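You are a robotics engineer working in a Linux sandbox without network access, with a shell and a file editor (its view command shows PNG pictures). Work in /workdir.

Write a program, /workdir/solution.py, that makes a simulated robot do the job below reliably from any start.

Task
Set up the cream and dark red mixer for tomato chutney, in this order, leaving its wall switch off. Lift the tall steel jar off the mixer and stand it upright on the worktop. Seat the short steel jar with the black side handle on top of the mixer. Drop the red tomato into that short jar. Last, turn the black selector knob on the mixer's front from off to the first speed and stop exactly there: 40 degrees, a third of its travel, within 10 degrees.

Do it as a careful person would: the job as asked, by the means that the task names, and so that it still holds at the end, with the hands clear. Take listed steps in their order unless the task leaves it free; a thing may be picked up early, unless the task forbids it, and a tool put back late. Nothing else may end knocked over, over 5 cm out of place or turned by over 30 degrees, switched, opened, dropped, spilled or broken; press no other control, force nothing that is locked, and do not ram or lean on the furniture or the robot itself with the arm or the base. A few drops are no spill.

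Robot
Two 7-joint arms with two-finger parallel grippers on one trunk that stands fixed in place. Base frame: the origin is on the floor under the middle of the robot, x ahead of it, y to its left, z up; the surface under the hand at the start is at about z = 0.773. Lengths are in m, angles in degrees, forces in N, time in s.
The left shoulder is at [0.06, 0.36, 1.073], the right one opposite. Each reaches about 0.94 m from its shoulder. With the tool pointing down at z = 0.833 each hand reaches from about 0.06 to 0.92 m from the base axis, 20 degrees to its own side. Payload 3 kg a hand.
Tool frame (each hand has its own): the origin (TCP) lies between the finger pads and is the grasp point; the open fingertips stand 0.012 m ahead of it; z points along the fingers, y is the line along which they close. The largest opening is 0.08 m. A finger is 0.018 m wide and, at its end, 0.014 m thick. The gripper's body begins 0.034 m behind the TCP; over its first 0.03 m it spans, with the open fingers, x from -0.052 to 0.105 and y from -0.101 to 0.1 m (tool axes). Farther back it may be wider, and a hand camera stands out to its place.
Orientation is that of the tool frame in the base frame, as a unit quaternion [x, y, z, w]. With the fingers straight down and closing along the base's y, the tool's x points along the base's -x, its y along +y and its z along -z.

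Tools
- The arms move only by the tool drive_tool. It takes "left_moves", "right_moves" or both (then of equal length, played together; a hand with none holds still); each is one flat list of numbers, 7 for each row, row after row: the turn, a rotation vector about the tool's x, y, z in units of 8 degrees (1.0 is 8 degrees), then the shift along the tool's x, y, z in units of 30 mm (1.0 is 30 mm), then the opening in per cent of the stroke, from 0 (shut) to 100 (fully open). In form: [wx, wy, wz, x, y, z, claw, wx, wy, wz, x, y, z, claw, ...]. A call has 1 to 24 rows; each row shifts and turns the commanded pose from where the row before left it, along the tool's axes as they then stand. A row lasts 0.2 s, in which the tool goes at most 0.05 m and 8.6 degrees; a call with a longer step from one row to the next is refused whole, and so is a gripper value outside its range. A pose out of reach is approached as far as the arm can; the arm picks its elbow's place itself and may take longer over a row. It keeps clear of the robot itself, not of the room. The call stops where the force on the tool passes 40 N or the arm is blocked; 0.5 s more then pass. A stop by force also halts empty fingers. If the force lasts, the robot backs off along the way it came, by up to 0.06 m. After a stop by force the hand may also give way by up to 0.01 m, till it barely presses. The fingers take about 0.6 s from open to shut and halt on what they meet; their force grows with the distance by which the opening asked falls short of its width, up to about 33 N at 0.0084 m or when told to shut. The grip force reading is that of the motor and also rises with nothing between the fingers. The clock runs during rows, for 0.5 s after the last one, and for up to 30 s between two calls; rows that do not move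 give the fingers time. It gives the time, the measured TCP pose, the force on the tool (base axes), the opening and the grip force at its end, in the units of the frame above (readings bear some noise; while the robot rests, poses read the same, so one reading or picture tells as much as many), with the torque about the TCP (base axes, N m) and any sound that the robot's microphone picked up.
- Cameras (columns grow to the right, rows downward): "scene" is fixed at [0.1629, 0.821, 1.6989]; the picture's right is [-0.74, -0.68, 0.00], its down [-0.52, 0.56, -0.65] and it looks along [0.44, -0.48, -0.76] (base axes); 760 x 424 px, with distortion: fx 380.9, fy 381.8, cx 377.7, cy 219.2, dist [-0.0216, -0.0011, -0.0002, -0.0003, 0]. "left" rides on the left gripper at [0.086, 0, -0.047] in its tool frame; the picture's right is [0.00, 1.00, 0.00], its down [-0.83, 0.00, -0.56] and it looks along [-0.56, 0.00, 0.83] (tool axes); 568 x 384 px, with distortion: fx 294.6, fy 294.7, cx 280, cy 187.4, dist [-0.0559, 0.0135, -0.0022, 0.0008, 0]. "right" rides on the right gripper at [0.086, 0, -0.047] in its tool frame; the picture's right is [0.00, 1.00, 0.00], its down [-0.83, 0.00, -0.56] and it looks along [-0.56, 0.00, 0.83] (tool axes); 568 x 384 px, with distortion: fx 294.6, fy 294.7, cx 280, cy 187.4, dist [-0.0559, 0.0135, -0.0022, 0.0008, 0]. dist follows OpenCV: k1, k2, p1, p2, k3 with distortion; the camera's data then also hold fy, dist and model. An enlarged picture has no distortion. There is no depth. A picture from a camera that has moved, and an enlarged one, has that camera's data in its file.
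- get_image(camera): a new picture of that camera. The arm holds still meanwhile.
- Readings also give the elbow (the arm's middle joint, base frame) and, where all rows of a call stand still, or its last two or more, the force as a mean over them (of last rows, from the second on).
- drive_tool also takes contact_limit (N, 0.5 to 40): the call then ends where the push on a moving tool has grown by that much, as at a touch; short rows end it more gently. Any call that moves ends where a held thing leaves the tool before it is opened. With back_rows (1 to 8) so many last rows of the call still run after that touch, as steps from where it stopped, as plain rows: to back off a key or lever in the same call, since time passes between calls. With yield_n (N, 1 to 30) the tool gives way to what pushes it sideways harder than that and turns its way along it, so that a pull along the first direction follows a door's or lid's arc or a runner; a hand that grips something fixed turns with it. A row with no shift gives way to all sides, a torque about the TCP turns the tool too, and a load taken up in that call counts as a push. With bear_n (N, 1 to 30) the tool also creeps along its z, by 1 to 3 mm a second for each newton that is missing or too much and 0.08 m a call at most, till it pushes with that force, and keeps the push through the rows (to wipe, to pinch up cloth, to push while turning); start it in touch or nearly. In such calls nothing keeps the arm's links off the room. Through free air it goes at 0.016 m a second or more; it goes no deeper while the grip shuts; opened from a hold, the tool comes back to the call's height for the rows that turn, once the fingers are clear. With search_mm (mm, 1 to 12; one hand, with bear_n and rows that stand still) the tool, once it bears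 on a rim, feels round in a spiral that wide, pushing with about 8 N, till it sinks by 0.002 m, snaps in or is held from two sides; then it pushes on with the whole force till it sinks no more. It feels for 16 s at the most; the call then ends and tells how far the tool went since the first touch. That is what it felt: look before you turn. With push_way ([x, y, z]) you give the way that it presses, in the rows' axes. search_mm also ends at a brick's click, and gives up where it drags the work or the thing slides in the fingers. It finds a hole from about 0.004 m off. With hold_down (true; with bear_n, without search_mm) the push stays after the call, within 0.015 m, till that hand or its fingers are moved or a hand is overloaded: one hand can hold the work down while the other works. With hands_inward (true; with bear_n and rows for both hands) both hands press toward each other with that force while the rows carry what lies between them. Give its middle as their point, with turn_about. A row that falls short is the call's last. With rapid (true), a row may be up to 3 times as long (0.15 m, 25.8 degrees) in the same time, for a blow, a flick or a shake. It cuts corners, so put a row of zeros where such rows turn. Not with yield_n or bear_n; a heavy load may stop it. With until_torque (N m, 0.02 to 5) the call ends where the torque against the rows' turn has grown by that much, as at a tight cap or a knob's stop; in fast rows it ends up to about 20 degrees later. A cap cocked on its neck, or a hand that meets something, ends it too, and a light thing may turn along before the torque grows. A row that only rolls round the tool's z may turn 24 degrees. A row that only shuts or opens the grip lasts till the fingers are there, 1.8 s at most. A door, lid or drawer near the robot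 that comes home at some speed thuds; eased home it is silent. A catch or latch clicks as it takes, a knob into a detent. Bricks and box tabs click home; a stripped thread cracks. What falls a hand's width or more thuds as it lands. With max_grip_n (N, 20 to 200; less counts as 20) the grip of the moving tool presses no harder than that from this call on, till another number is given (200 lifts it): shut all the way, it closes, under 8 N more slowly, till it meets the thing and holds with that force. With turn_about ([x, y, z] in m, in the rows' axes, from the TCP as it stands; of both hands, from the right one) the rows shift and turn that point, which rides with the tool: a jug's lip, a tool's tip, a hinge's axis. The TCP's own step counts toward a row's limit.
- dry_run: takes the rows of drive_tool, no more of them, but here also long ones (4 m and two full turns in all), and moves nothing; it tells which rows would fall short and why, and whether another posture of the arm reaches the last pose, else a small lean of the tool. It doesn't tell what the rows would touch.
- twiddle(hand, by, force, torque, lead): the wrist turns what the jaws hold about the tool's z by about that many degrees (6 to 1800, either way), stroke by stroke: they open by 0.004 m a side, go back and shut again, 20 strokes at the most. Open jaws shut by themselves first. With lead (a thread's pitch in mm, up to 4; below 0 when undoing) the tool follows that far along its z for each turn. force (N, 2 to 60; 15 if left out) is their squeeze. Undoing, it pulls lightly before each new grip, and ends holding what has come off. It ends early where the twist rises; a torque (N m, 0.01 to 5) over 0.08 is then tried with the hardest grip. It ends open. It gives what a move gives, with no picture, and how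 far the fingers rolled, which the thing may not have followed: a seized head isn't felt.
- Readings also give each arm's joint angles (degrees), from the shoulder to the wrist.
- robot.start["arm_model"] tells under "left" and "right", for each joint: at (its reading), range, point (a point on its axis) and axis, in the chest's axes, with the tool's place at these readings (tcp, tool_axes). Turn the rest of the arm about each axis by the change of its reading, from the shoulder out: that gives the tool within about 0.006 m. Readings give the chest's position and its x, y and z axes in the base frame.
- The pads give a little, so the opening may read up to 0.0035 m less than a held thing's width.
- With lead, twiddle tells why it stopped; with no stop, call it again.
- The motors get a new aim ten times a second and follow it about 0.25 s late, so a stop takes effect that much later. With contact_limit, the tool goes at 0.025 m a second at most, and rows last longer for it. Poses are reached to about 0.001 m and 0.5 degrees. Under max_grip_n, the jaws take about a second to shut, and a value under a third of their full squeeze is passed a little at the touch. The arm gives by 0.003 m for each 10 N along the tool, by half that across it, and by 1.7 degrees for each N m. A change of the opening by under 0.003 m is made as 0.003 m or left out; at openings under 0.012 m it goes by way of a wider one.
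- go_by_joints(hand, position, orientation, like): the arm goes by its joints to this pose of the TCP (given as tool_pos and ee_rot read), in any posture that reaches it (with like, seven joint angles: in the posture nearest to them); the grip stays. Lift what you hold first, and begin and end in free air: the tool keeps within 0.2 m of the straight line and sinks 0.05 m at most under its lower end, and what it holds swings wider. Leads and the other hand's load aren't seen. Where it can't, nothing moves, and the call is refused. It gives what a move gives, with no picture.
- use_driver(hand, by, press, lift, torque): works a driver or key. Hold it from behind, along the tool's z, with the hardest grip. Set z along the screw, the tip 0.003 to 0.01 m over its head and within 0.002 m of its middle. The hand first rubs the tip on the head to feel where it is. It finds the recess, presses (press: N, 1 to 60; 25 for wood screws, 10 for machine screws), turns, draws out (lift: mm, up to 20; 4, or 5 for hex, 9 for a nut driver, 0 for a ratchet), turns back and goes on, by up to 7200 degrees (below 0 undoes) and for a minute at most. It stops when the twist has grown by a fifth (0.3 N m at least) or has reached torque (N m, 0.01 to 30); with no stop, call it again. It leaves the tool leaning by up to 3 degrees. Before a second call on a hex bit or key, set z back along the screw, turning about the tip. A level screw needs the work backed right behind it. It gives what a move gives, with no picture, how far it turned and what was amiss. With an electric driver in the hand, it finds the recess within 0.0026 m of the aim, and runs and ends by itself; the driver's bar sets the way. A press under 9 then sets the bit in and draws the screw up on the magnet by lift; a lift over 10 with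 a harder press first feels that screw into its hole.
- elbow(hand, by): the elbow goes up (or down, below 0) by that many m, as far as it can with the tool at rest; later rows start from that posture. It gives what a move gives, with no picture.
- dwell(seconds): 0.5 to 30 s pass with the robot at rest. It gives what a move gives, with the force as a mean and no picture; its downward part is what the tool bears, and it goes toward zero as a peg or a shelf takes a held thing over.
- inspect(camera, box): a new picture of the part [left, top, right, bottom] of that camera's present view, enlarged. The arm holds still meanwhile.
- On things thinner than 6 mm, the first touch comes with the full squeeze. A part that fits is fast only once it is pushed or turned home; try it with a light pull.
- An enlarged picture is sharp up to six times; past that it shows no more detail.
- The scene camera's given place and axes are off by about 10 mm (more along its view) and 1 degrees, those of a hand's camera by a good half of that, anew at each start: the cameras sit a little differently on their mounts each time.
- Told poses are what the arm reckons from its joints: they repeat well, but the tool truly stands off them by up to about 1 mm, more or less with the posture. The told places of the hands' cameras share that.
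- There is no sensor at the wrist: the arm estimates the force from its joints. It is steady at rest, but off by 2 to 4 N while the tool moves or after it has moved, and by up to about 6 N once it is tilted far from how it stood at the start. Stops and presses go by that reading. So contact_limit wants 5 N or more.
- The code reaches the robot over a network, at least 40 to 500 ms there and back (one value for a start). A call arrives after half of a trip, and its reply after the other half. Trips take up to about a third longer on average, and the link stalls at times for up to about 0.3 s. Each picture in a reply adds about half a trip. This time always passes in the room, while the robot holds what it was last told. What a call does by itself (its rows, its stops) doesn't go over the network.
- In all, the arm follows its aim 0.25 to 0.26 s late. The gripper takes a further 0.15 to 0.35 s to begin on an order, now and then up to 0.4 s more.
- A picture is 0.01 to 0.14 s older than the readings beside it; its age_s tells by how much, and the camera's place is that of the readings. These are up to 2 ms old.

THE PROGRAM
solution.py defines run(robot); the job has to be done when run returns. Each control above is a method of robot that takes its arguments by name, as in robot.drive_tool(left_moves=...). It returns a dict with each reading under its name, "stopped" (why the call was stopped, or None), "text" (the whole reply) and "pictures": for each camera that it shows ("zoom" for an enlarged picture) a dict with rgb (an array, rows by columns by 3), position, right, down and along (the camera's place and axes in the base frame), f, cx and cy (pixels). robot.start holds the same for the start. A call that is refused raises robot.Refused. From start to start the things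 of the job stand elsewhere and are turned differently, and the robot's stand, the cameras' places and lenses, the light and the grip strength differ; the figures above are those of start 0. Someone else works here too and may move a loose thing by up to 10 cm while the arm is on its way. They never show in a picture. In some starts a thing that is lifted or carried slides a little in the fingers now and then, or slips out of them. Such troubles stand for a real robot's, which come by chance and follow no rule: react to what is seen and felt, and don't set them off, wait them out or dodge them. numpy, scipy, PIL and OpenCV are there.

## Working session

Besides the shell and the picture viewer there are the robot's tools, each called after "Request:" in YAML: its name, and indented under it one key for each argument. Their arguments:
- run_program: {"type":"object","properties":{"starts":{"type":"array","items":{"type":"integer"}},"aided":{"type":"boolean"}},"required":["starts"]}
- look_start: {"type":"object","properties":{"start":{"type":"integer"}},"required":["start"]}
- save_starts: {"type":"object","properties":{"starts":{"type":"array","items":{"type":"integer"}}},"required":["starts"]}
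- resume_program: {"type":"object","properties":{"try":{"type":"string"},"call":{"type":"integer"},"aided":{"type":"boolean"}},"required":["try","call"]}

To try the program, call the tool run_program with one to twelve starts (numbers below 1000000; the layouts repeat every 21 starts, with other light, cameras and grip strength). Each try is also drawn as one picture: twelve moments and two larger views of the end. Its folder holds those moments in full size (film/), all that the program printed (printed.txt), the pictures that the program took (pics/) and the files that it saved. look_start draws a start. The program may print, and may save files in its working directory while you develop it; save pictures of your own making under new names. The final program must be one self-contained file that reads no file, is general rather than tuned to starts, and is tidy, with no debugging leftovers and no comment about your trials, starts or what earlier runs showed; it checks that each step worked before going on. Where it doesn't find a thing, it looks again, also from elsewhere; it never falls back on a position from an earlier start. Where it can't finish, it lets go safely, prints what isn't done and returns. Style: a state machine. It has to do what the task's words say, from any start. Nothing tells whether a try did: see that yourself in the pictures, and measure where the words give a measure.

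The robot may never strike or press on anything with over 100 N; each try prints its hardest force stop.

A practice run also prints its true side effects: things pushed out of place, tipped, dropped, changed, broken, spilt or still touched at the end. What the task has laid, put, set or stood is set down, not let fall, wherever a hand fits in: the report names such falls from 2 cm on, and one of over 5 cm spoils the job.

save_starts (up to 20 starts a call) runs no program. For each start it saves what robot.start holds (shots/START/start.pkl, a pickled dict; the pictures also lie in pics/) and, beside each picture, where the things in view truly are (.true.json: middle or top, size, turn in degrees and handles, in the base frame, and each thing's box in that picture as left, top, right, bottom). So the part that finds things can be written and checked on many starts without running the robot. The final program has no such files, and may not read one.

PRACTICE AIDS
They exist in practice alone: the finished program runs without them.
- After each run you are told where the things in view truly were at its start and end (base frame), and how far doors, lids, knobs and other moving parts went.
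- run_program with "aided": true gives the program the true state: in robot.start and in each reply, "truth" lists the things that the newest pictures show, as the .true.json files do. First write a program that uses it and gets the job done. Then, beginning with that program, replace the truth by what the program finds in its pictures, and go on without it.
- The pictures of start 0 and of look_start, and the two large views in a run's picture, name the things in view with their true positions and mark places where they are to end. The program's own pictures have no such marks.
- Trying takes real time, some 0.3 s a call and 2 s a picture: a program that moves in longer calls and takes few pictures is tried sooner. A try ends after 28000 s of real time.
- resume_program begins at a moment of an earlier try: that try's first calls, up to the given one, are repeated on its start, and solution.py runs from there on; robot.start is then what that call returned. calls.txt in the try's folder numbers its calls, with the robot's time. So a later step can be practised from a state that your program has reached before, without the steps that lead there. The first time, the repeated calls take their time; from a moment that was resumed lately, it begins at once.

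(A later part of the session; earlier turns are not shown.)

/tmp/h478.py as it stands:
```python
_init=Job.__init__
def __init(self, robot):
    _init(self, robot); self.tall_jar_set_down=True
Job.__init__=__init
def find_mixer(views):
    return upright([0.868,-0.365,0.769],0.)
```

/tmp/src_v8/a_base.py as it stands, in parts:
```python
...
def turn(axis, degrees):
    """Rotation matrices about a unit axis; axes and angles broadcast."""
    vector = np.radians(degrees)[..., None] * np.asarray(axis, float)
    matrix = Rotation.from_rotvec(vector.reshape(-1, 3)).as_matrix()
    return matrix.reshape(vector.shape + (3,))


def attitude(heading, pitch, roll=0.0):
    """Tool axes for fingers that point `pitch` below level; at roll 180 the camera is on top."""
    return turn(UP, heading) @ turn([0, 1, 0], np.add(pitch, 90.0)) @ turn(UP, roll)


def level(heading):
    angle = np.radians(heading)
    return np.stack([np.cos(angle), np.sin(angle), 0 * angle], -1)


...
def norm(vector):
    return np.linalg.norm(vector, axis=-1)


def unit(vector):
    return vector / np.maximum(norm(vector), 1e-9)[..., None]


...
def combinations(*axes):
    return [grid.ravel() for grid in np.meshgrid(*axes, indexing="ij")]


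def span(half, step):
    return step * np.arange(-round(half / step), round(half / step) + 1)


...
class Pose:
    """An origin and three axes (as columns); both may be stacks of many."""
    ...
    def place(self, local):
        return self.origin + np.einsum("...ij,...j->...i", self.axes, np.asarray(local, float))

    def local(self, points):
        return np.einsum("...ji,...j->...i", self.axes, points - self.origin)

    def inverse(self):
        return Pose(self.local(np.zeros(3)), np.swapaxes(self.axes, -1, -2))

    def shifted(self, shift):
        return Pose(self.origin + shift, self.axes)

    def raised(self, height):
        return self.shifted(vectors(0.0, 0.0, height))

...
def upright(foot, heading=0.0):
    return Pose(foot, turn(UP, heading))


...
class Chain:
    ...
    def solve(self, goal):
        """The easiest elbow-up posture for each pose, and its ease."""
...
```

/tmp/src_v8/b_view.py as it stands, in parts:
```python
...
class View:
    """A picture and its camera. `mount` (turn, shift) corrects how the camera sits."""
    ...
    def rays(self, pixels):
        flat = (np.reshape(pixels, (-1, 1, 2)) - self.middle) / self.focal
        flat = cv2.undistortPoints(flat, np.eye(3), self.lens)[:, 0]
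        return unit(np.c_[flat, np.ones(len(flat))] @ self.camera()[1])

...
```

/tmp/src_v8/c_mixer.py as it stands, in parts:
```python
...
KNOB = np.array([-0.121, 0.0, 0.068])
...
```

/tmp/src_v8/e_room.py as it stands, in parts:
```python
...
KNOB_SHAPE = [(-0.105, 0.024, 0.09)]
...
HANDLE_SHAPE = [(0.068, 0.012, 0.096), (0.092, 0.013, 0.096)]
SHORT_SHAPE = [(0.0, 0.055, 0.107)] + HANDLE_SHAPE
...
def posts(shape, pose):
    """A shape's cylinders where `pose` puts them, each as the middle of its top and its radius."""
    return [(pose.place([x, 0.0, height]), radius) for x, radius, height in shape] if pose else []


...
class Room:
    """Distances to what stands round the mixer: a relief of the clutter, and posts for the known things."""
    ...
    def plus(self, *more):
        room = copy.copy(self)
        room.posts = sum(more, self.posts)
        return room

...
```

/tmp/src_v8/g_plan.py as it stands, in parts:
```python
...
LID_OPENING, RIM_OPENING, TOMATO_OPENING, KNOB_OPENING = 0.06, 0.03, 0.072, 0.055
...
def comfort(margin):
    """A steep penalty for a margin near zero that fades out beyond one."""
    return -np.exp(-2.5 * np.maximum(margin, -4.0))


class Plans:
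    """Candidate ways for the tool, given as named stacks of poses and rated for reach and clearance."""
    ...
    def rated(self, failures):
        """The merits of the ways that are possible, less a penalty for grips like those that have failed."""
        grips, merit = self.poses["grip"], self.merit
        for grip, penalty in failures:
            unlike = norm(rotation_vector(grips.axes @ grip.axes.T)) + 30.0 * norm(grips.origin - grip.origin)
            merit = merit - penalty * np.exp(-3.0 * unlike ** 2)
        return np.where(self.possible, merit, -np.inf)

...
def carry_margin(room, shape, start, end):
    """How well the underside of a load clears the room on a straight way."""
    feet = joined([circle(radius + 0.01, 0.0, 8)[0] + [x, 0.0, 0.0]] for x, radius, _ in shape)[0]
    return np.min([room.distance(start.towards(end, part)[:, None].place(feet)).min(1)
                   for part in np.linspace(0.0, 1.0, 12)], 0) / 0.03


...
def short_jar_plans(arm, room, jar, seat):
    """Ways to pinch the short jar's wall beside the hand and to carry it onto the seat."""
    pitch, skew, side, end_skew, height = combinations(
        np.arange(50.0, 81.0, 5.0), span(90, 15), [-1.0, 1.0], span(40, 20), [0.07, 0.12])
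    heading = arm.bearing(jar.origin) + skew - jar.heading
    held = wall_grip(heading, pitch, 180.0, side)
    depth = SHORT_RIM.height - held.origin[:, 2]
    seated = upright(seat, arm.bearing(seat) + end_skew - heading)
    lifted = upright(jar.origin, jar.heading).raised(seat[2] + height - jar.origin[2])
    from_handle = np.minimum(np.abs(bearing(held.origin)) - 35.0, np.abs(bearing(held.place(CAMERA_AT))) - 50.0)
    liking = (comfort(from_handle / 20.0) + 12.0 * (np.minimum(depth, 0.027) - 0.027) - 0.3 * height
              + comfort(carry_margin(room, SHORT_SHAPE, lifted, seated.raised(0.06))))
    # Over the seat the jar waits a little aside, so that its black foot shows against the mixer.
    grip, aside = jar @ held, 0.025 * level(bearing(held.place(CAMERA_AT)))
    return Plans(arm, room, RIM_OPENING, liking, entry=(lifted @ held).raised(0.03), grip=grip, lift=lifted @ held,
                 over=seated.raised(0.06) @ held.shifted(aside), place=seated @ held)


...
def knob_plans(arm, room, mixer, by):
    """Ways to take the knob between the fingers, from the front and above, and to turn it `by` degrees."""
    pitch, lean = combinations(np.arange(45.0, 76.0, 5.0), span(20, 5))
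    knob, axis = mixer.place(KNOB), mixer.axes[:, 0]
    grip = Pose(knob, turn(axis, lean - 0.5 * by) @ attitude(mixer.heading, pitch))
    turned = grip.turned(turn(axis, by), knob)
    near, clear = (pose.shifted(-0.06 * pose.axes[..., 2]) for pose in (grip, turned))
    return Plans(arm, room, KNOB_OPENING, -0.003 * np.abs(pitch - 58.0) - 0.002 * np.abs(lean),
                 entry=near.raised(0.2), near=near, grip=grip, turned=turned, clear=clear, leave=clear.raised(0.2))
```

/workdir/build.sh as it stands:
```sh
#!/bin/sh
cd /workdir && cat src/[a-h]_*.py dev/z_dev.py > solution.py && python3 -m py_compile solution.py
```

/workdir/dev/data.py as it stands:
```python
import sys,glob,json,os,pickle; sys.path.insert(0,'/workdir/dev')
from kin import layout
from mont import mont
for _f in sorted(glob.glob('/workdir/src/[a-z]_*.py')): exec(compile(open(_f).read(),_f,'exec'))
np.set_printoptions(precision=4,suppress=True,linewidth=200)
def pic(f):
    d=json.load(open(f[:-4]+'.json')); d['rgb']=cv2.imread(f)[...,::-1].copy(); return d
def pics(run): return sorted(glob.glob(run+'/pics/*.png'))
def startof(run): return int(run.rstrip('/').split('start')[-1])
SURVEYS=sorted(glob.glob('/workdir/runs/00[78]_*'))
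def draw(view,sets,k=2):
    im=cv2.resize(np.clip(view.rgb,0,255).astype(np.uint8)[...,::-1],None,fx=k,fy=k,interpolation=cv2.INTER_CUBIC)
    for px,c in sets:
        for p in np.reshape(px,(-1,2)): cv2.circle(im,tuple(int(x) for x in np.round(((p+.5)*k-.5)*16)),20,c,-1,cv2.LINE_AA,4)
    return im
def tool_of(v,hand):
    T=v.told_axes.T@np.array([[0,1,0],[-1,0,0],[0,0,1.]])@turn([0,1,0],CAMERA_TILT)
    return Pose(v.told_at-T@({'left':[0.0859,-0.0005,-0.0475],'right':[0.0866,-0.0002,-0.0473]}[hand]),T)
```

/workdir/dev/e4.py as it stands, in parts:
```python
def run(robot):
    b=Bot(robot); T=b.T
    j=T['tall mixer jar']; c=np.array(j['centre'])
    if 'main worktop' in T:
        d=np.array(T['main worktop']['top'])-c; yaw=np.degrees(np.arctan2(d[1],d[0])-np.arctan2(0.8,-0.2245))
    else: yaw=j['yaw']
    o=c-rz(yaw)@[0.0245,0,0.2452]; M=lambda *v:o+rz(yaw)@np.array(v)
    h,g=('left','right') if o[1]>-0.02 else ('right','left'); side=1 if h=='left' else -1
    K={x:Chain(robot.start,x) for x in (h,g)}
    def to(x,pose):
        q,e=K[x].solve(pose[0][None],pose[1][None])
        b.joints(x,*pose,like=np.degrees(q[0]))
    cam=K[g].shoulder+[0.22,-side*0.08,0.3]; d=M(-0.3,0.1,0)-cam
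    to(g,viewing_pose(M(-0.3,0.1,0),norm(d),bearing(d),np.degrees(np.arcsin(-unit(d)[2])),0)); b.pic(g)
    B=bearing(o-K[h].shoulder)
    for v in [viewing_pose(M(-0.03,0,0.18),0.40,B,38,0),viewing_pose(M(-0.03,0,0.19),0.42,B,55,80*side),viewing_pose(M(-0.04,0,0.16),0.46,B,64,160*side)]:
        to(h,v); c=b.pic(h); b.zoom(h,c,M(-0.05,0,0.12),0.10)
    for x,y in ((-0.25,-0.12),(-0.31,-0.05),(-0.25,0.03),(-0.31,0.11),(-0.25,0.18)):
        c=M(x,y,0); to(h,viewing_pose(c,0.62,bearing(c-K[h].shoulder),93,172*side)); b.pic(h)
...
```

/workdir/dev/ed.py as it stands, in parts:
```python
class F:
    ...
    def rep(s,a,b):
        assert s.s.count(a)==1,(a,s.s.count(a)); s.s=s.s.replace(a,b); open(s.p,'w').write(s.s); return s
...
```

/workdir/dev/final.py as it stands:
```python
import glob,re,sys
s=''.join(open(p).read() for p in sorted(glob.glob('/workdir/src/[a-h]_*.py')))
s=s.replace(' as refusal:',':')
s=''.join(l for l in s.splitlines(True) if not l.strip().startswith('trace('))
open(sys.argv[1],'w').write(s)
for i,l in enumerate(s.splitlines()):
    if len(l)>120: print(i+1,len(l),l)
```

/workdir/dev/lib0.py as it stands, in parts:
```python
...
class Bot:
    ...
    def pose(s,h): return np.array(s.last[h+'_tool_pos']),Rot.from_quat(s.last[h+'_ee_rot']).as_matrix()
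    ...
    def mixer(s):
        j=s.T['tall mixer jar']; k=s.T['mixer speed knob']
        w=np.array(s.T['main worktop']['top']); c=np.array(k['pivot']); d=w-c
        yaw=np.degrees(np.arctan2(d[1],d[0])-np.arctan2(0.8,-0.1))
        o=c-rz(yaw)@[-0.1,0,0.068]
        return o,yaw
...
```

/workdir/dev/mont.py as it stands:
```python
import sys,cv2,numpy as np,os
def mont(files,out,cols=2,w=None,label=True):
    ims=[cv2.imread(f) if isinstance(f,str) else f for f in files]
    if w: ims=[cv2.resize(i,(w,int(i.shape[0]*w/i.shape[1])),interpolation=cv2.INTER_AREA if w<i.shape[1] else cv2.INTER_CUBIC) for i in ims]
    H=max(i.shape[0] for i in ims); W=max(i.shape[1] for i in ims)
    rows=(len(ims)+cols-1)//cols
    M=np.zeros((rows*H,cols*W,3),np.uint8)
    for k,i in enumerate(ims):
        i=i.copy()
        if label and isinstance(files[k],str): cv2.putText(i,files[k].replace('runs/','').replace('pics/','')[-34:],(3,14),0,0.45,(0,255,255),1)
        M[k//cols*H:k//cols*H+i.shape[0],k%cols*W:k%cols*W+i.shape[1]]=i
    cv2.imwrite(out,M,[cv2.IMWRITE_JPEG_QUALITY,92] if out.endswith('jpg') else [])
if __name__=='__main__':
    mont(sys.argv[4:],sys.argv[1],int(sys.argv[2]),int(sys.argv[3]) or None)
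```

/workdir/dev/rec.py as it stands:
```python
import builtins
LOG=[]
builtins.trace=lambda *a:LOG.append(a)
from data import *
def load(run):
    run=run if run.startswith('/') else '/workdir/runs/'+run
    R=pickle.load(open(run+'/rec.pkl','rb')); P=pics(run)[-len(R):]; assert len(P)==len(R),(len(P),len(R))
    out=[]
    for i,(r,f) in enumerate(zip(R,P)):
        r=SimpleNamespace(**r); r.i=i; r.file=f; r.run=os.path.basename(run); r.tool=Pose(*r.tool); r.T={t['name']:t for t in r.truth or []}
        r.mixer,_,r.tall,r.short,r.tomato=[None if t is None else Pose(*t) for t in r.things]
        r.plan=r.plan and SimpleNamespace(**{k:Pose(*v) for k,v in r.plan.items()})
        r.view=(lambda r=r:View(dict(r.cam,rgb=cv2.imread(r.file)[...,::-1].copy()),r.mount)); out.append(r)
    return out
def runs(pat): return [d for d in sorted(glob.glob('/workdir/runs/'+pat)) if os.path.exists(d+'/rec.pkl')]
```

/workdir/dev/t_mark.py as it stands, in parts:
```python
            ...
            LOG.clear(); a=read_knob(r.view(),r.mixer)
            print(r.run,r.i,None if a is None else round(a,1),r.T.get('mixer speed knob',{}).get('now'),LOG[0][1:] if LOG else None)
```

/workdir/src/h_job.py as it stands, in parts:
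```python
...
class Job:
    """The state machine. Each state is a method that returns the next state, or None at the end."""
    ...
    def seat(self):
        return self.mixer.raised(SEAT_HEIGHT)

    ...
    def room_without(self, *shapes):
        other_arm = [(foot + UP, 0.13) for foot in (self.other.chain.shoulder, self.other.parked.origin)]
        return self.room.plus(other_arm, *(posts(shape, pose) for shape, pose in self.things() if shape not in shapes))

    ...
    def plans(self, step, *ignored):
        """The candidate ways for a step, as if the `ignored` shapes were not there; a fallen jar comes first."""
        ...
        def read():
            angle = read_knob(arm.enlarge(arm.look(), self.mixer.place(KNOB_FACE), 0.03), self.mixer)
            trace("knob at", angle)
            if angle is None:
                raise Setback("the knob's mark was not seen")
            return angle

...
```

View /tmp/h517.png

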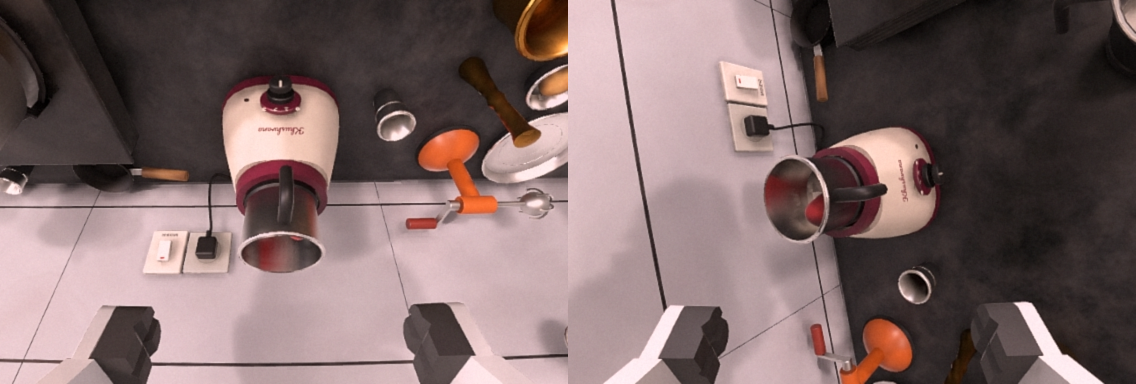

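```bash
cd /workdir/dev; cat > /tmp/k2.py <<'EOF'
from rec import *
import data
Q=pics('/workdir/runs/123_start517'); z=[i for i,q in enumerate(Q) if 'zoom' in q]
A=np.zeros((3,3));b=np.zeros(3)
for f,px in ((Q[z[-3]-1],(285,167)),(Q[z[-2]-1],(317,188))):
    v=View(pic(f),np.zeros(6)); r=unit(v.rays(np.array([px],float)).reshape(3)); M=np.eye(3)-np.outer(r,r); A+=M; b+=M@v.at
print('handle tip',upright([0.808,-0.375,0.783],-1.5).local(np.linalg.solve(A,b)))
def kp(arm, room, mixer, by, leans, rolls, pitches):
    pitch, lean, roll = combinations(pitches, leans, rolls)
    knob, axis = mixer.place(KNOB), mixer.axes[:, 0]
    grip = Pose(knob, turn(axis, lean - 0.5 * by) @ attitude(mixer.heading, pitch, roll))
    turned = grip.turned(turn(axis, by), knob)
    near, clear = (pose.shifted(-0.06 * pose.axes[..., 2]) for pose in (grip, turned))
    P=Plans(arm, room, KNOB_OPENING, -0.003 * np.abs(pitch - 58.0) - 0.0002 * lean**2,
                 entry=near.raised(0.2), near=near, grip=grip, turned=turned, clear=clear, leave=clear.raised(0.2))
    P.par=np.c_[pitch,lean,roll]; return P
class R2:
    def __init__(s,room,seated): s.room,s.p=room,posts(HANDLE_SHAPE,seated)
    def distance(s,pts):
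        d=s.room.distance(pts)
        for top,r in s.p:
            beside,above=norm((pts-top)[...,:2])-r,np.abs((pts-top)[...,2]+0.04)-0.04
            d=np.minimum(d,np.hypot(np.maximum(beside,0),np.maximum(above,0))+np.minimum(np.maximum(beside,above),0))
        return d
TALL=[(.334,.204,51),(.41,.281,38),(.361,-.024,31),(.439,.148,40),(.642,-.168,18),(.457,-.035,50),(.524,.109,14),(.721,-.173,-18),(.58,-.054,18),(.431,-.102,3),(.378,.044,45),(.537,-.177,-19),(.452,.183,43),(.426,-.493,-20),(.394,.018,30),(.48,-.099,-10),(.486,-.479,-16),(.349,.218,50),(.414,.059,19),(.455,-.291,-3),(.366,.286,46)]
base=Room(upright(np.zeros(3)))
for n in range(21):
    st=pickle.load(open('/workdir/shots/%d/start.pkl'%n,'rb')); rb=SimpleNamespace(start=st)
    T={t['name']:t for f in glob.glob('/workdir/shots/%d/pics/*.true.json'%n) for t in json.load(open(f))['things']}
    k=T['mixer speed knob']; h=T['main worktop']['yaw']; z=T['main worktop']['top'][2]
    o=np.array(k['centre'])+0.1113*level(h); o[2]=z
    J=Job(rb); J.mixer=upright(o,h); J.room=copy.copy(base); J.room.frame=J.mixer; J.done=[True,True,True,False]
    J.arm,J.other=sorted((J.arm,J.other),key=J.distance_from_mixer)
    x,y,t=TALL[n]; J.tall_jar=upright(np.array([x,y,z])-0.0245*level(t),float(t))
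    J.short_jar=upright(J.seat.origin,h+177.)
    room=J.room_without(KNOB_SHAPE); r2=R2(J.room_without(KNOB_SHAPE,SHORT_SHAPE).plus(posts(SHORT_SHAPE[:1],J.short_jar)),J.short_jar)
    row=[]
    for rm,le,ro in ((room,span(20,5),[0.]),(room,span(45,5),[0.]),(r2,span(20,5),[0.]),(r2,span(45,5),[0.])):
        P=kp(J.arm,rm,J.mixer,40.,le,ro,np.arange(45.,76,5)); i=P.merit.argmax()
        row.append('%5.2f e%2.0f r%4.1f n%2d p%.0f l%3.0f'%(P.merit[i],P.dev[i,0],P.dev[i,2],P.possible.sum(),*P.par[i,:2]))
    print('%2d'%n,' | '.join(row))
EOF
PYTHONPATH=.:$PYTHONPATH python /tmp/k2.py
```

```text
handle tip [-0.1009  0.0056  0.2097]
 0 -1.10 e 5 r 0.5 n 6 p50 l-20 | -0.83 e16 r 0.5 n25 p50 l-30 | -0.68 e11 r 0.8 n26 p60 l-20 | -0.61 e20 r 0.8 n55 p60 l-30
 1 -0.82 e11 r 0.5 n 7 p50 l-20 | -0.73 e22 r 0.5 n26 p50 l-30 | -0.55 e15 r 0.8 n21 p60 l-20 | -0.49 e19 r 1.1 n50 p55 l-25
 2 -1.28 e 6 r 0.3 n 2 p55 l-20 | -1.15 e12 r 0.2 n12 p55 l-25 | -0.92 e 6 r 0.7 n13 p60 l-20 | -0.78 e21 r 0.5 n33 p65 l-30Traceback (most recent call last):
  File "/tmp/k2.py", line 30, in <module>
    k=T['mixer speed knob']; h=T['main worktop']['yaw']; z=T['main worktop']['top'][2]
                               ~^^^^^^^^^^^^^^^^
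KeyError: 'main worktop'
```

```bash
cd /workdir/dev; python - <<'EOF'
s=open('/tmp/k2.py').read()
a=s.index("    T={t['name']"); b=s.index("    J=Job(rb)")
s=s[:a]+"    *o,h=MIX[n]; o=np.array(o); h=float(h); z=o[2]\n"+s[b:]
s=s.replace("base=Room","MIX=[(.837,-.073,.773,7),(.817,-.075,.77,-3),(.772,-.19,.784,-4),(.835,-.198,.779,-2),(.885,-.353,.773,0),(.822,-.381,.769,-5),(.836,-.052,.781,4),(.903,-.366,.773,-5),(.792,-.234,.771,-3),(.836,.078,.783,5),(.788,-.317,.768,-3),(.884,-.377,.767,2),(.894,-.125,.777,4),(.808,-.375,.783,-1.5),(.806,-.165,.769,-4),(.874,.042,.784,2),(.87,-.362,.767,-1),(.849,-.062,.784,7),(.849,-.141,.783,-1),(.818,-.203,.778,-2),(.836,-.008,.783,5)]\nbase=Room")
open('/tmp/k2.py','w').write(s)
EOF
PYTHONPATH=.:$PYTHONPATH python /tmp/k2.py
```

```text
handle tip [-0.1009  0.0056  0.2097]
 0 -1.11 e 5 r 0.5 n 6 p50 l-20 | -0.83 e16 r 0.5 n25 p50 l-30 | -0.68 e11 r 0.8 n26 p60 l-20 | -0.61 e20 r 0.8 n55 p60 l-30
 1 -0.81 e11 r 0.5 n 7 p50 l-20 | -0.73 e22 r 0.5 n26 p50 l-30 | -0.55 e15 r 0.8 n21 p60 l-20 | -0.49 e19 r 1.1 n50 p55 l-25
 2 -1.28 e 6 r 0.3 n 2 p55 l-20 | -1.13 e12 r 0.2 n12 p55 l-25 | -0.92 e 6 r 0.7 n12 p60 l-20 | -0.77 e20 r 0.5 n32 p65 l-30
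 3 -1.08 e 5 r 0.5 n 4 p50 l-20 | -0.82 e16 r 0.5 n22 p50 l-30 | -0.79 e 8 r 0.8 n21 p60 l-20 | -0.63 e18 r 0.8 n49 p60 l-30
 4 -1.91 e 2 r-0.0 n 3 p60 l  5 | -1.44 e 7 r 0.3 n20 p60 l 35 | -0.89 e 8 r 0.4 n20 p65 l 10 | -0.89 e 8 r 0.4 n43 p65 l 10
 5 -2.16 e-4 r 0.3 n 1 p55 l-20 | -1.14 e13 r 0.3 n31 p55 l-35 | -1.08 e 9 r 0.2 n25 p70 l  5 | -0.89 e 9 r 0.8 n71 p60 l-30
 6 -1.52 e 9 r 0.0 n 3 p60 l-15 | -1.52 e 9 r 0.0 n 3 p60 l-15 | -0.83 e10 r 0.4 n18 p65 l-10 | -0.83 e10 r 0.4 n18 p65 l-10
 7 -2.21 e 1 r-0.0 n 2 p60 l 20 | -1.67 e12 r 0.0 n13 p65 l 35 | -1.03 e 9 r 0.4 n 8 p65 l 20 | -1.03 e 9 r 0.4 n25 p65 l 20
 8 -5.65 e-0 r-0.6 n 0 p70 l 10 | -2.31 e 1 r 0.0 n 4 p60 l 40 | -2.00 e 8 r-0.1 n 2 p75 l  5 | -2.00 e 8 r-0.1 n 9 p75 l  5
 9 -0.98 e 6 r 0.5 n 8 p50 l 15 | -0.98 e 6 r 0.5 n16 p50 l 15 | -0.70 e19 r 0.4 n31 p65 l 20 | -0.70 e19 r 0.4 n54 p65 l 20
10 -2.45 e-1 r-0.0 n 0 p60 l-20 | -1.12 e14 r 0.3 n27 p55 l-35 | -1.25 e 3 r 0.4 n15 p65 l-20 | -0.85 e11 r 0.7 n57 p55 l-30
11 -1.62 e 0 r 0.3 n 9 p55 l-15 | -1.30 e10 r 0.3 n29 p60 l 35 | -0.71 e11 r 0.5 n33 p65 l-10 | -0.71 e11 r 0.5 n64 p65 l-10
12 -0.96 e 5 r 0.8 n11 p45 l-20 | -0.81 e10 r 0.8 n30 p45 l-25 | -0.58 e14 r 0.8 n34 p60 l-20 | -0.56 e18 r 0.8 n63 p60 l-25
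13 -3.03 e 3 r-0.3 n 0 p65 l-10 | -1.26 e10 r 0.3 n14 p55 l-35 | -1.07 e10 r 0.2 n12 p70 l-10 | -0.96 e11 r 0.5 n38 p65 l-30
14 -1.23 e 7 r 0.3 n 4 p55 l-20 | -1.09 e13 r 0.2 n14 p55 l-25 | -0.77 e 9 r 0.8 n18 p60 l-20 | -0.77 e 9 r 0.8 n38 p60 l-20
15 -1.70 e 8 r-0.0 n 8 p60 l 10 | -1.65 e10 r 0.1 n15 p60 l-35 | -0.82 e13 r 0.4 n32 p65 l-20 | -0.82 e13 r 0.4 n49 p65 l-20
16 -2.27 e 4 r-0.1 n 1 p60 l-20 | -1.50 e10 r 0.2 n16 p50 l-35 | -0.90 e10 r 0.4 n14 p65 l-20 | -0.82 e15 r 0.5 n39 p65 l-30
17 -1.05 e 6 r 0.5 n 8 p50 l-20 | -0.79 e11 r 0.8 n27 p45 l-25 | -0.61 e13 r 0.8 n29 p60 l-20 | -0.57 e17 r 0.8 n58 p60 l-25
18 -0.97 e 7 r 0.5 n 7 p50 l-20 | -0.84 e13 r 0.5 n23 p50 l-25 | -0.64 e12 r 0.8 n25 p60 l-20 | -0.57 e17 r 0.8 n51 p60 l-25
19 -3.23 e 0 r-0.3 n 0 p50 l-20 | -1.50 e28 r 0.0 n 7 p60 l-40 | -1.34 e16 r 0.0 n 6 p70 l-20 | -0.92 e30 r 0.3 n22 p70 l-35
20 -0.82 e11 r 0.5 n10 p50 l-20 | -0.69 e14 r 0.8 n29 p45 l-25 | -0.52 e17 r 0.8 n27 p60 l-20 | -0.49 e19 r 1.1 n54 p55 l-25
```

```bash
cd /workdir/dev; cat > /tmp/e9.py <<'EOF'
from ed import F
F('g_plan.py').rep('''    pitch, lean = combinations(np.arange(45.0, 76.0, 5.0), span(20, 5))
''','''    pitch, lean = combinations(np.arange(45.0, 76.0, 5.0), span(45, 5))
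''').rep('''    return Plans(arm, room, KNOB_OPENING, -0.003 * np.abs(pitch - 58.0) - 0.002 * np.abs(lean),
''','''    liking = -0.003 * np.abs(pitch - 58.0) - 0.002 * np.abs(lean) - 0.02 * np.maximum(np.abs(lean) - 20.0, 0.0)
    return Plans(arm, room, KNOB_OPENING, liking,
''').rep('''    liking = (comfort(from_handle / 20.0) + 12.0 * (np.minimum(depth, 0.027) - 0.027) - 0.3 * height
              + comfort(carry_margin(room, SHORT_SHAPE, lifted, seated.raised(0.06))))
''','''    handle_over_knob = np.maximum(-seated.axes[..., 0] @ room.frame.axes[:, 0] - 0.7, 0.0)
    liking = (comfort(from_handle / 20.0) + 12.0 * (np.minimum(depth, 0.027) - 0.027) - 0.3 * height
              + comfort(carry_margin(room, SHORT_SHAPE, lifted, seated.raised(0.06))) - handle_over_knob)
''')
EOF
PYTHONPATH=.:$PYTHONPATH python /tmp/e9.py
cat > /tmp/k3.py <<'EOF'
exec(open('/tmp/k2.py').read().split("for n in range(21):")[0])
SH=[(.64,-.106,91),(.481,.034,24),(.416,.118,-129),(.478,-.027,152),(.472,-.108,104),(.55,-.26,53),(.55,-.13,154),(.52,-.356,-159),(.395,-.007,-157),(.581,.22,135),(.358,-.208,-91),(.539,-.416,129),(.517,0,-146),(.512,-.166,175),(.552,-.055,85),(.608,.148,96),(.639,-.24,-2),(.439,.075,-15),(.634,-.101,63),(.539,-.037,-5),(.506,-.073,-150)]
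old={}; old.update(globals()); exec(open('/tmp/src_v8/g_plan.py').read(),old)
for n in range(21):
    st=pickle.load(open('/workdir/shots/%d/start.pkl'%n,'rb')); rb=SimpleNamespace(start=st)
    *o,h=MIX[n]; o=np.array(o); h=float(h); z=o[2]
    J=Job(rb); J.mixer=upright(o,h); J.room=copy.copy(base); J.room.frame=J.mixer
    J.arm,J.other=sorted((J.arm,J.other),key=J.distance_from_mixer)
    x,y,t=TALL[n]; J.tall_jar=upright(np.array([x,y,z])-0.0245*level(t),float(t))
    x,y,t=SH[n]; J.short_jar=upright(np.array([x,y,z])-0.0245*level(t),float(t))
    row=[]
    for f in (old['short_jar_plans'],short_jar_plans):
        P=f(J.arm,J.room_without(SHORT_SHAPE),J.short_jar,J.seat.origin); i=P.merit.argmax()
        e=P.poses['place'][i]@P.poses['grip'][i].inverse()@J.short_jar
        row.append('%5.2f e%2.0f r%4.1f h%4.0f'%(P.merit[i],P.dev[i,0],P.dev[i,2],(e.heading-h)%360-180))
    J.done=[True,True,True,False]; ms=[]
    for a in (-90,-45,-20,0,20,45):
        J.short_jar=upright(J.seat.origin,h+180.+a); P=J.plans(3); ms.append('%4.1f/%d'%(P.rated([]).max(),P.possible.sum()))
    print('%2d'%n,' | '.join(row),'|',*ms)
EOF
PYTHONPATH=.:$PYTHONPATH python /tmp/k3.py
```

```text
handle tip [-0.1009  0.0056  0.2097]
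 0 -0.14 e35 r 2.2 h -47 | -0.14 e35 r 2.2 h -47 | -0.6/59 -0.6/59 -0.8/37 -0.9/29 -0.6/48 -0.6/59
 1 -0.12 e33 r 2.9 h-126 | -0.12 e33 r 2.9 h-126 | -0.5/52 -0.5/52 -0.6/31 -0.8/30 -0.5/47 -0.5/52
 2 -0.13 e36 r 1.4 h  55 | -0.13 e36 r 1.4 h  55 | -0.7/35 -0.7/35 -1.0/16 -1.2/15 -0.7/30 -0.7/35
 3 -0.14 e27 r 2.1 h -15 | -0.21 e20 r 2.7 h -45 | -0.6/53 -0.6/53 -0.8/31 -0.9/26 -0.7/43 -0.6/53
 4 -0.20 e25 r 2.3 h -54 | -0.20 e25 r 2.3 h -54 | -0.9/45 -0.9/45 -1.0/38 -1.7/19 -1.5/25 -0.9/45
 5 -0.15 e25 r 2.5 h -83 | -0.15 e25 r 2.5 h -83 | -0.9/75 -0.9/75 -1.1/53 -1.2/34 -0.9/54 -0.9/75
 6 -0.23 e34 r 1.4 h   3 | -0.25 e31 r 1.5 h  58 | -0.7/19 -0.7/19 -1.3/9 -1.6/4 -1.1/11 -0.7/19
 7 -0.37 e19 r 1.9 h  54 | -0.37 e19 r 1.9 h  54 | -0.7/27 -0.7/27 -0.8/26 -1.9/12 -1.7/15 -0.7/27
 8 -0.19 e23 r 1.7 h  35 | -0.25 e29 r 1.4 h  50 | -1.4/11 -1.4/11 -1.7/9 -2.5/4 -2.5/3 -1.4/11
 9 -0.22 e34 r 2.0 h-114 | -0.22 e34 r 2.0 h-114 | -0.6/58 -0.6/58 -0.6/36 -1.0/21 -0.9/42 -0.6/58
10 -0.36 e17 r 1.0 h 140 | -0.36 e17 r 1.0 h 140 | -0.9/61 -0.9/61 -1.0/40 -1.2/28 -0.9/40 -0.9/61
11 -0.21 e29 r 1.8 h  29 | -0.23 e29 r 1.8 h  44 | -0.6/68 -0.6/68 -0.9/52 -1.4/30 -0.7/47 -0.6/68
12 -0.49 e18 r 1.9 h  13 | -0.61 e16 r 2.0 h  38 | -0.5/67 -0.5/67 -0.8/45 -0.8/35 -0.6/55 -0.5/67
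13 -0.14 e33 r 1.5 h  48 | -0.14 e33 r 1.5 h  48 | -0.9/42 -0.9/42 -1.4/21 -1.4/18 -0.9/33 -0.9/42
14 -0.24 e27 r 0.9 h -71 | -0.24 e27 r 0.9 h -71 | -0.7/40 -0.7/40 -0.9/18 -1.1/18 -0.7/34 -0.7/40
15 -0.44 e24 r 1.0 h-159 | -0.44 e24 r 1.0 h-159 | -0.6/51 -0.6/51 -1.0/29 -1.6/20 -0.7/41 -0.6/51
16 -0.12 e33 r 2.5 h-143 | -0.12 e33 r 2.5 h-143 | -0.8/41 -0.8/41 -1.3/20 -1.5/20 -0.8/36 -0.8/41
17 -0.97 e 3 r 2.3 h  78 | -0.97 e 3 r 2.3 h  78 | -0.5/62 -0.5/62 -0.8/40 -0.8/32 -0.6/51 -0.5/62
18 -0.13 e31 r 2.2 h -88 | -0.13 e31 r 2.2 h -88 | -0.6/54 -0.6/54 -0.7/32 -0.9/27 -0.6/45 -0.6/54
19 -0.13 e34 r 2.1 h-157 | -0.13 e34 r 2.1 h-157 | -0.9/24 -0.9/24 -1.7/7 -1.6/10 -0.9/22 -0.9/24
20 -0.27 e29 r 2.2 h  77 | -0.27 e29 r 2.2 h  77 | -0.4/56 -0.4/56 -0.6/36 -0.7/32 -0.5/49 -0.4/56
```

```bash
cd /workdir; ./build.sh; sed 's/0.868,-0.365,0.769\],0\./0.808,-0.375,0.783],-1./' /tmp/h478.py >> solution.py; tail -3 solution.py; sed -n 110,135p runs/123_start517/calls.txt | tr '\n' ';'
```

```text
Job.__init__=__init
def find_mixer(views):
    return upright([0.808,-0.375,0.783],-1.)
110 238.0 s drive_tool;111 238.1 s get_image;112 242.0 s drive_tool;113 243.4 s drive_tool;114 245.2 s drive_tool;115 246.8 s drive_tool;116 250.4 s drive_tool;117 255.2 s drive_tool;118 259.9 s drive_tool;119 261.3 s drive_tool;120 263.3 s drive_tool;121 264.7 s drive_tool;122 266.1 s drive_tool;123 270.7 s go_by_joints;124 270.8 s get_image;125 272.5 s go_by_joints;126 272.6 s get_image;127 277.4 s go_by_joints;128 277.5 s get_image;129 278.8 s go_by_joints;130 278.9 s get_image;131 280.3 s go_by_joints;132 280.4 s get_image;133 282.5 s go_by_joints;134 282.6 s get_image;135 284.0 s go_by_joints;
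```

Request:
resume_program:
  try: "123_start517"
  call: 131

```text
start 517: the program ran to its end; ended at 357 s after 44 calls; force stops 0; side effects: none; picture: runs/124_start517/film.png
truly, at the start (base frame, m): tall mixer jar middle [0.833, -0.376, 1.029], turned -1.0 degrees; main worktop top [0.628, 0.429, 0.783], turned -1.0 degrees; small mixer jar middle [0.512, -0.166, 0.836], turned 175.0 degrees; ripe tomato middle [0.439, -0.302, 0.801], turned 110.0 degrees; mixer speed knob middle [0.697, -0.373, 0.851], turned to 0.0 degrees (shut 0.0, open 120.0); puri press lid middle [0.637, 0.102, 0.907], turned to 110.0 degrees (shut 0.0, open 110.0); tall mixer jar lid middle [0.808, -0.375, 1.135], turned -1.0 degrees; pressure cooker lid middle [0.543, -0.715, 1.079], turned 149.0 degrees
truly, at the end (base frame, m): tall mixer jar middle [0.426, -0.493, 0.869], turned -20.0 degrees; main worktop top [0.628, 0.429, 0.783], turned -1.0 degrees; small mixer jar middle [0.783, -0.374, 0.996], turned 175.0 degrees; mixer speed knob middle [0.697, -0.373, 0.851], turned to 40.3 degrees (shut 0.0, open 120.0); mixer grinder middle [0.808, -0.376, 0.874], turned -91.0 degrees; tall mixer jar lid middle [0.403, -0.484, 0.975], turned -20.0 degrees; peppercorn cup middle [0.764, -0.194, 0.821], turned 4.0 degrees; mixer grinder plug middle [0.963, -0.519, 0.958], turned -91.0 degrees; brass pestle middle [0.706, -0.073, 0.871], turned -1.0 degrees; pressure cooker lid middle [0.543, -0.715, 1.079], turned 149.0 degrees; mixer wall switch middle [0.955, -0.599, 0.963], turned to -11.0 degrees (shut -11.0, open 11.0); pressure cooker middle [0.553, -0.722, 0.981], turned 149.0 degrees; mixer grinder cord middle [0.945, -0.475, 0.819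]; brass mortar middle [0.597, -0.04, 0.826], turned -1.0 degrees
truly, parts that move: mixer speed knob turns from 0 (shut) to 120 (open) degrees: 0 at the start, 0 to 40.3 on the way, 40.3 at the end; puri press lid turns from 0 (shut) to 110 (open) degrees: 110 at the start, 110 to 110 on the way, 110 at the end; mixer wall switch turns from -11 (shut) to 11 (open) degrees: -11 at the start, -11 to -11 on the way, -11 at the end; coconut scraper crank turns from 0 (shut) to 360 (open) degrees: -0.4 at the start, -0.4 to -0.4 on the way, -0.4 at the end; large burner knob turns from 0 (shut) to 160 (open) degrees: 0 at the start, 0 to 0 on the way, 0 at the end
```

```bash
cd /workdir; grep -A22 "STATE choose_step" runs/124_start517/log.txt | cut -c1-200; python - <<'EOF'
import cv2,glob,numpy as np
P=sorted(glob.glob('/workdir/runs/124_start517/pics/*.png'))[-4:]
ims=[cv2.imread(p) for p in P]; ims=[cv2.resize(i,(int(i.shape[1]*260/i.shape[0]),260)) for i in ims]
cv2.imwrite('/tmp/k.png',np.hstack(ims))
EOF
```

```text
STATE choose_step
plans
plans
plans
options {'turn_knob': np.float64(-1.45), 'change_arms': np.float64(-inf), 'take_tall_jar': np.float64(-2.35)}
STATE turn_knob
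plans
plan 133 -1.4488 9.3546 0.2901 0.6577 [('grip', np.float64(28.0), np.float64(89.0))]
travel 1 2.4399 47.3548
  go_by r t 318.5 [0.6544, -0.3318, 1.0804] F [1.2, 2.7, -0.6] w 0.08 g 0.1 q [11, 1, 2, 127, -80, 54, 50] 
  drive r t 320.5 [0.6544, -0.3318, 1.0805] F [1.2, 2.7, -0.7] w 0.0551 g 0.0 q [11, 1, 2, 127, -80, 54, 50] 
  drive r t 325.5 [0.6547, -0.3318, 1.0137] F [-0.3, 2.1, -0.7] w 0.0551 g 0.1 q [11, 8, 2, 128, -86, 53, 60] 
  drive r t 330.5 [0.6547, -0.3316, 0.9467] F [-1.1, 2.0, -0.2] w 0.0551 g 0.1 q [12, 16, 2, 127, -92, 53, 68] 
  drive r t 335.4 [0.6558, -0.3316, 0.88] F [-0.2, 2.7, 0.0] w 0.0551 g 0.1 q [14, 24, -1, 124, -96, 52, 76] 
    off [ 1.7  0.  -0.7] [-0.2 -0.1  0.1]
  pic 16 get_image []
  pic 17 inspect []
mark 864 [0.0037 0.0008 0.    ] [0.     0.0012 0.0077]
knob at 0.4019
  drive r t 340.4 [0.6893, -0.3724, 0.8517] F [0.1, 2.0, -0.2] w 0.0551 g 0.0 q [11, 31, -4, 118, -101, 49, 78] 
    off [ 1.6  0.1 -0.8] [-0.2 -0.1  0.1]
  drive r t 342.5 [0.6892, -0.3722, 0.8515] F [0.6, 4.6, 0.0] w 0.0391 g 37.0 q [11, 31, -4, 118, -101, 49, 78] 
  drive r t 347.9 [0.6893, -0.372, 0.8514] F [-0.1, 4.8, 0.6] w 0.0391 g 36.9 q [-4, 29, -2, 116, -102, 9, 90] ['heard: click']
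```

View /tmp/k.png

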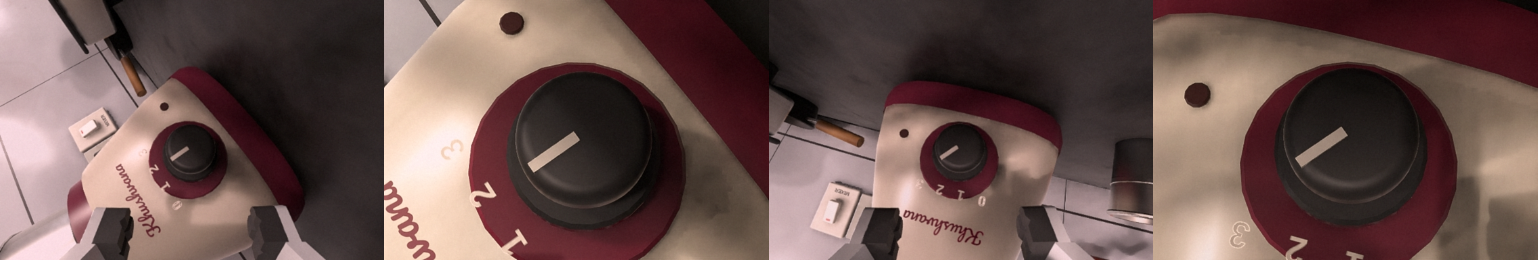

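```bash
cd /workdir; python dev/final.py /workdir/solution.py; diff /tmp/final_v8.py solution.py; cp solution.py /tmp/final_v9.py; rm -rf /tmp/src_v9; cp -r src /tmp/src_v9
```

```text
1141a1142
>     handle_over_knob = np.maximum(-seated.axes[..., 0] @ room.frame.axes[:, 0] - 0.7, 0.0)
1143c1144
<               + comfort(carry_margin(room, SHORT_SHAPE, lifted, seated.raised(0.06))))
---
>               + comfort(carry_margin(room, SHORT_SHAPE, lifted, seated.raised(0.06))) - handle_over_knob)
1189c1190
<     pitch, lean = combinations(np.arange(45.0, 76.0, 5.0), span(20, 5))
---
>     pitch, lean = combinations(np.arange(45.0, 76.0, 5.0), span(45, 5))
1194c1195,1196
<     return Plans(arm, room, KNOB_OPENING, -0.003 * np.abs(pitch - 58.0) - 0.002 * np.abs(lean),
---
>     liking = -0.003 * np.abs(pitch - 58.0) - 0.002 * np.abs(lean) - 0.02 * np.maximum(np.abs(lean) - 20.0, 0.0)
>     return Plans(arm, room, KNOB_OPENING, liking,
```

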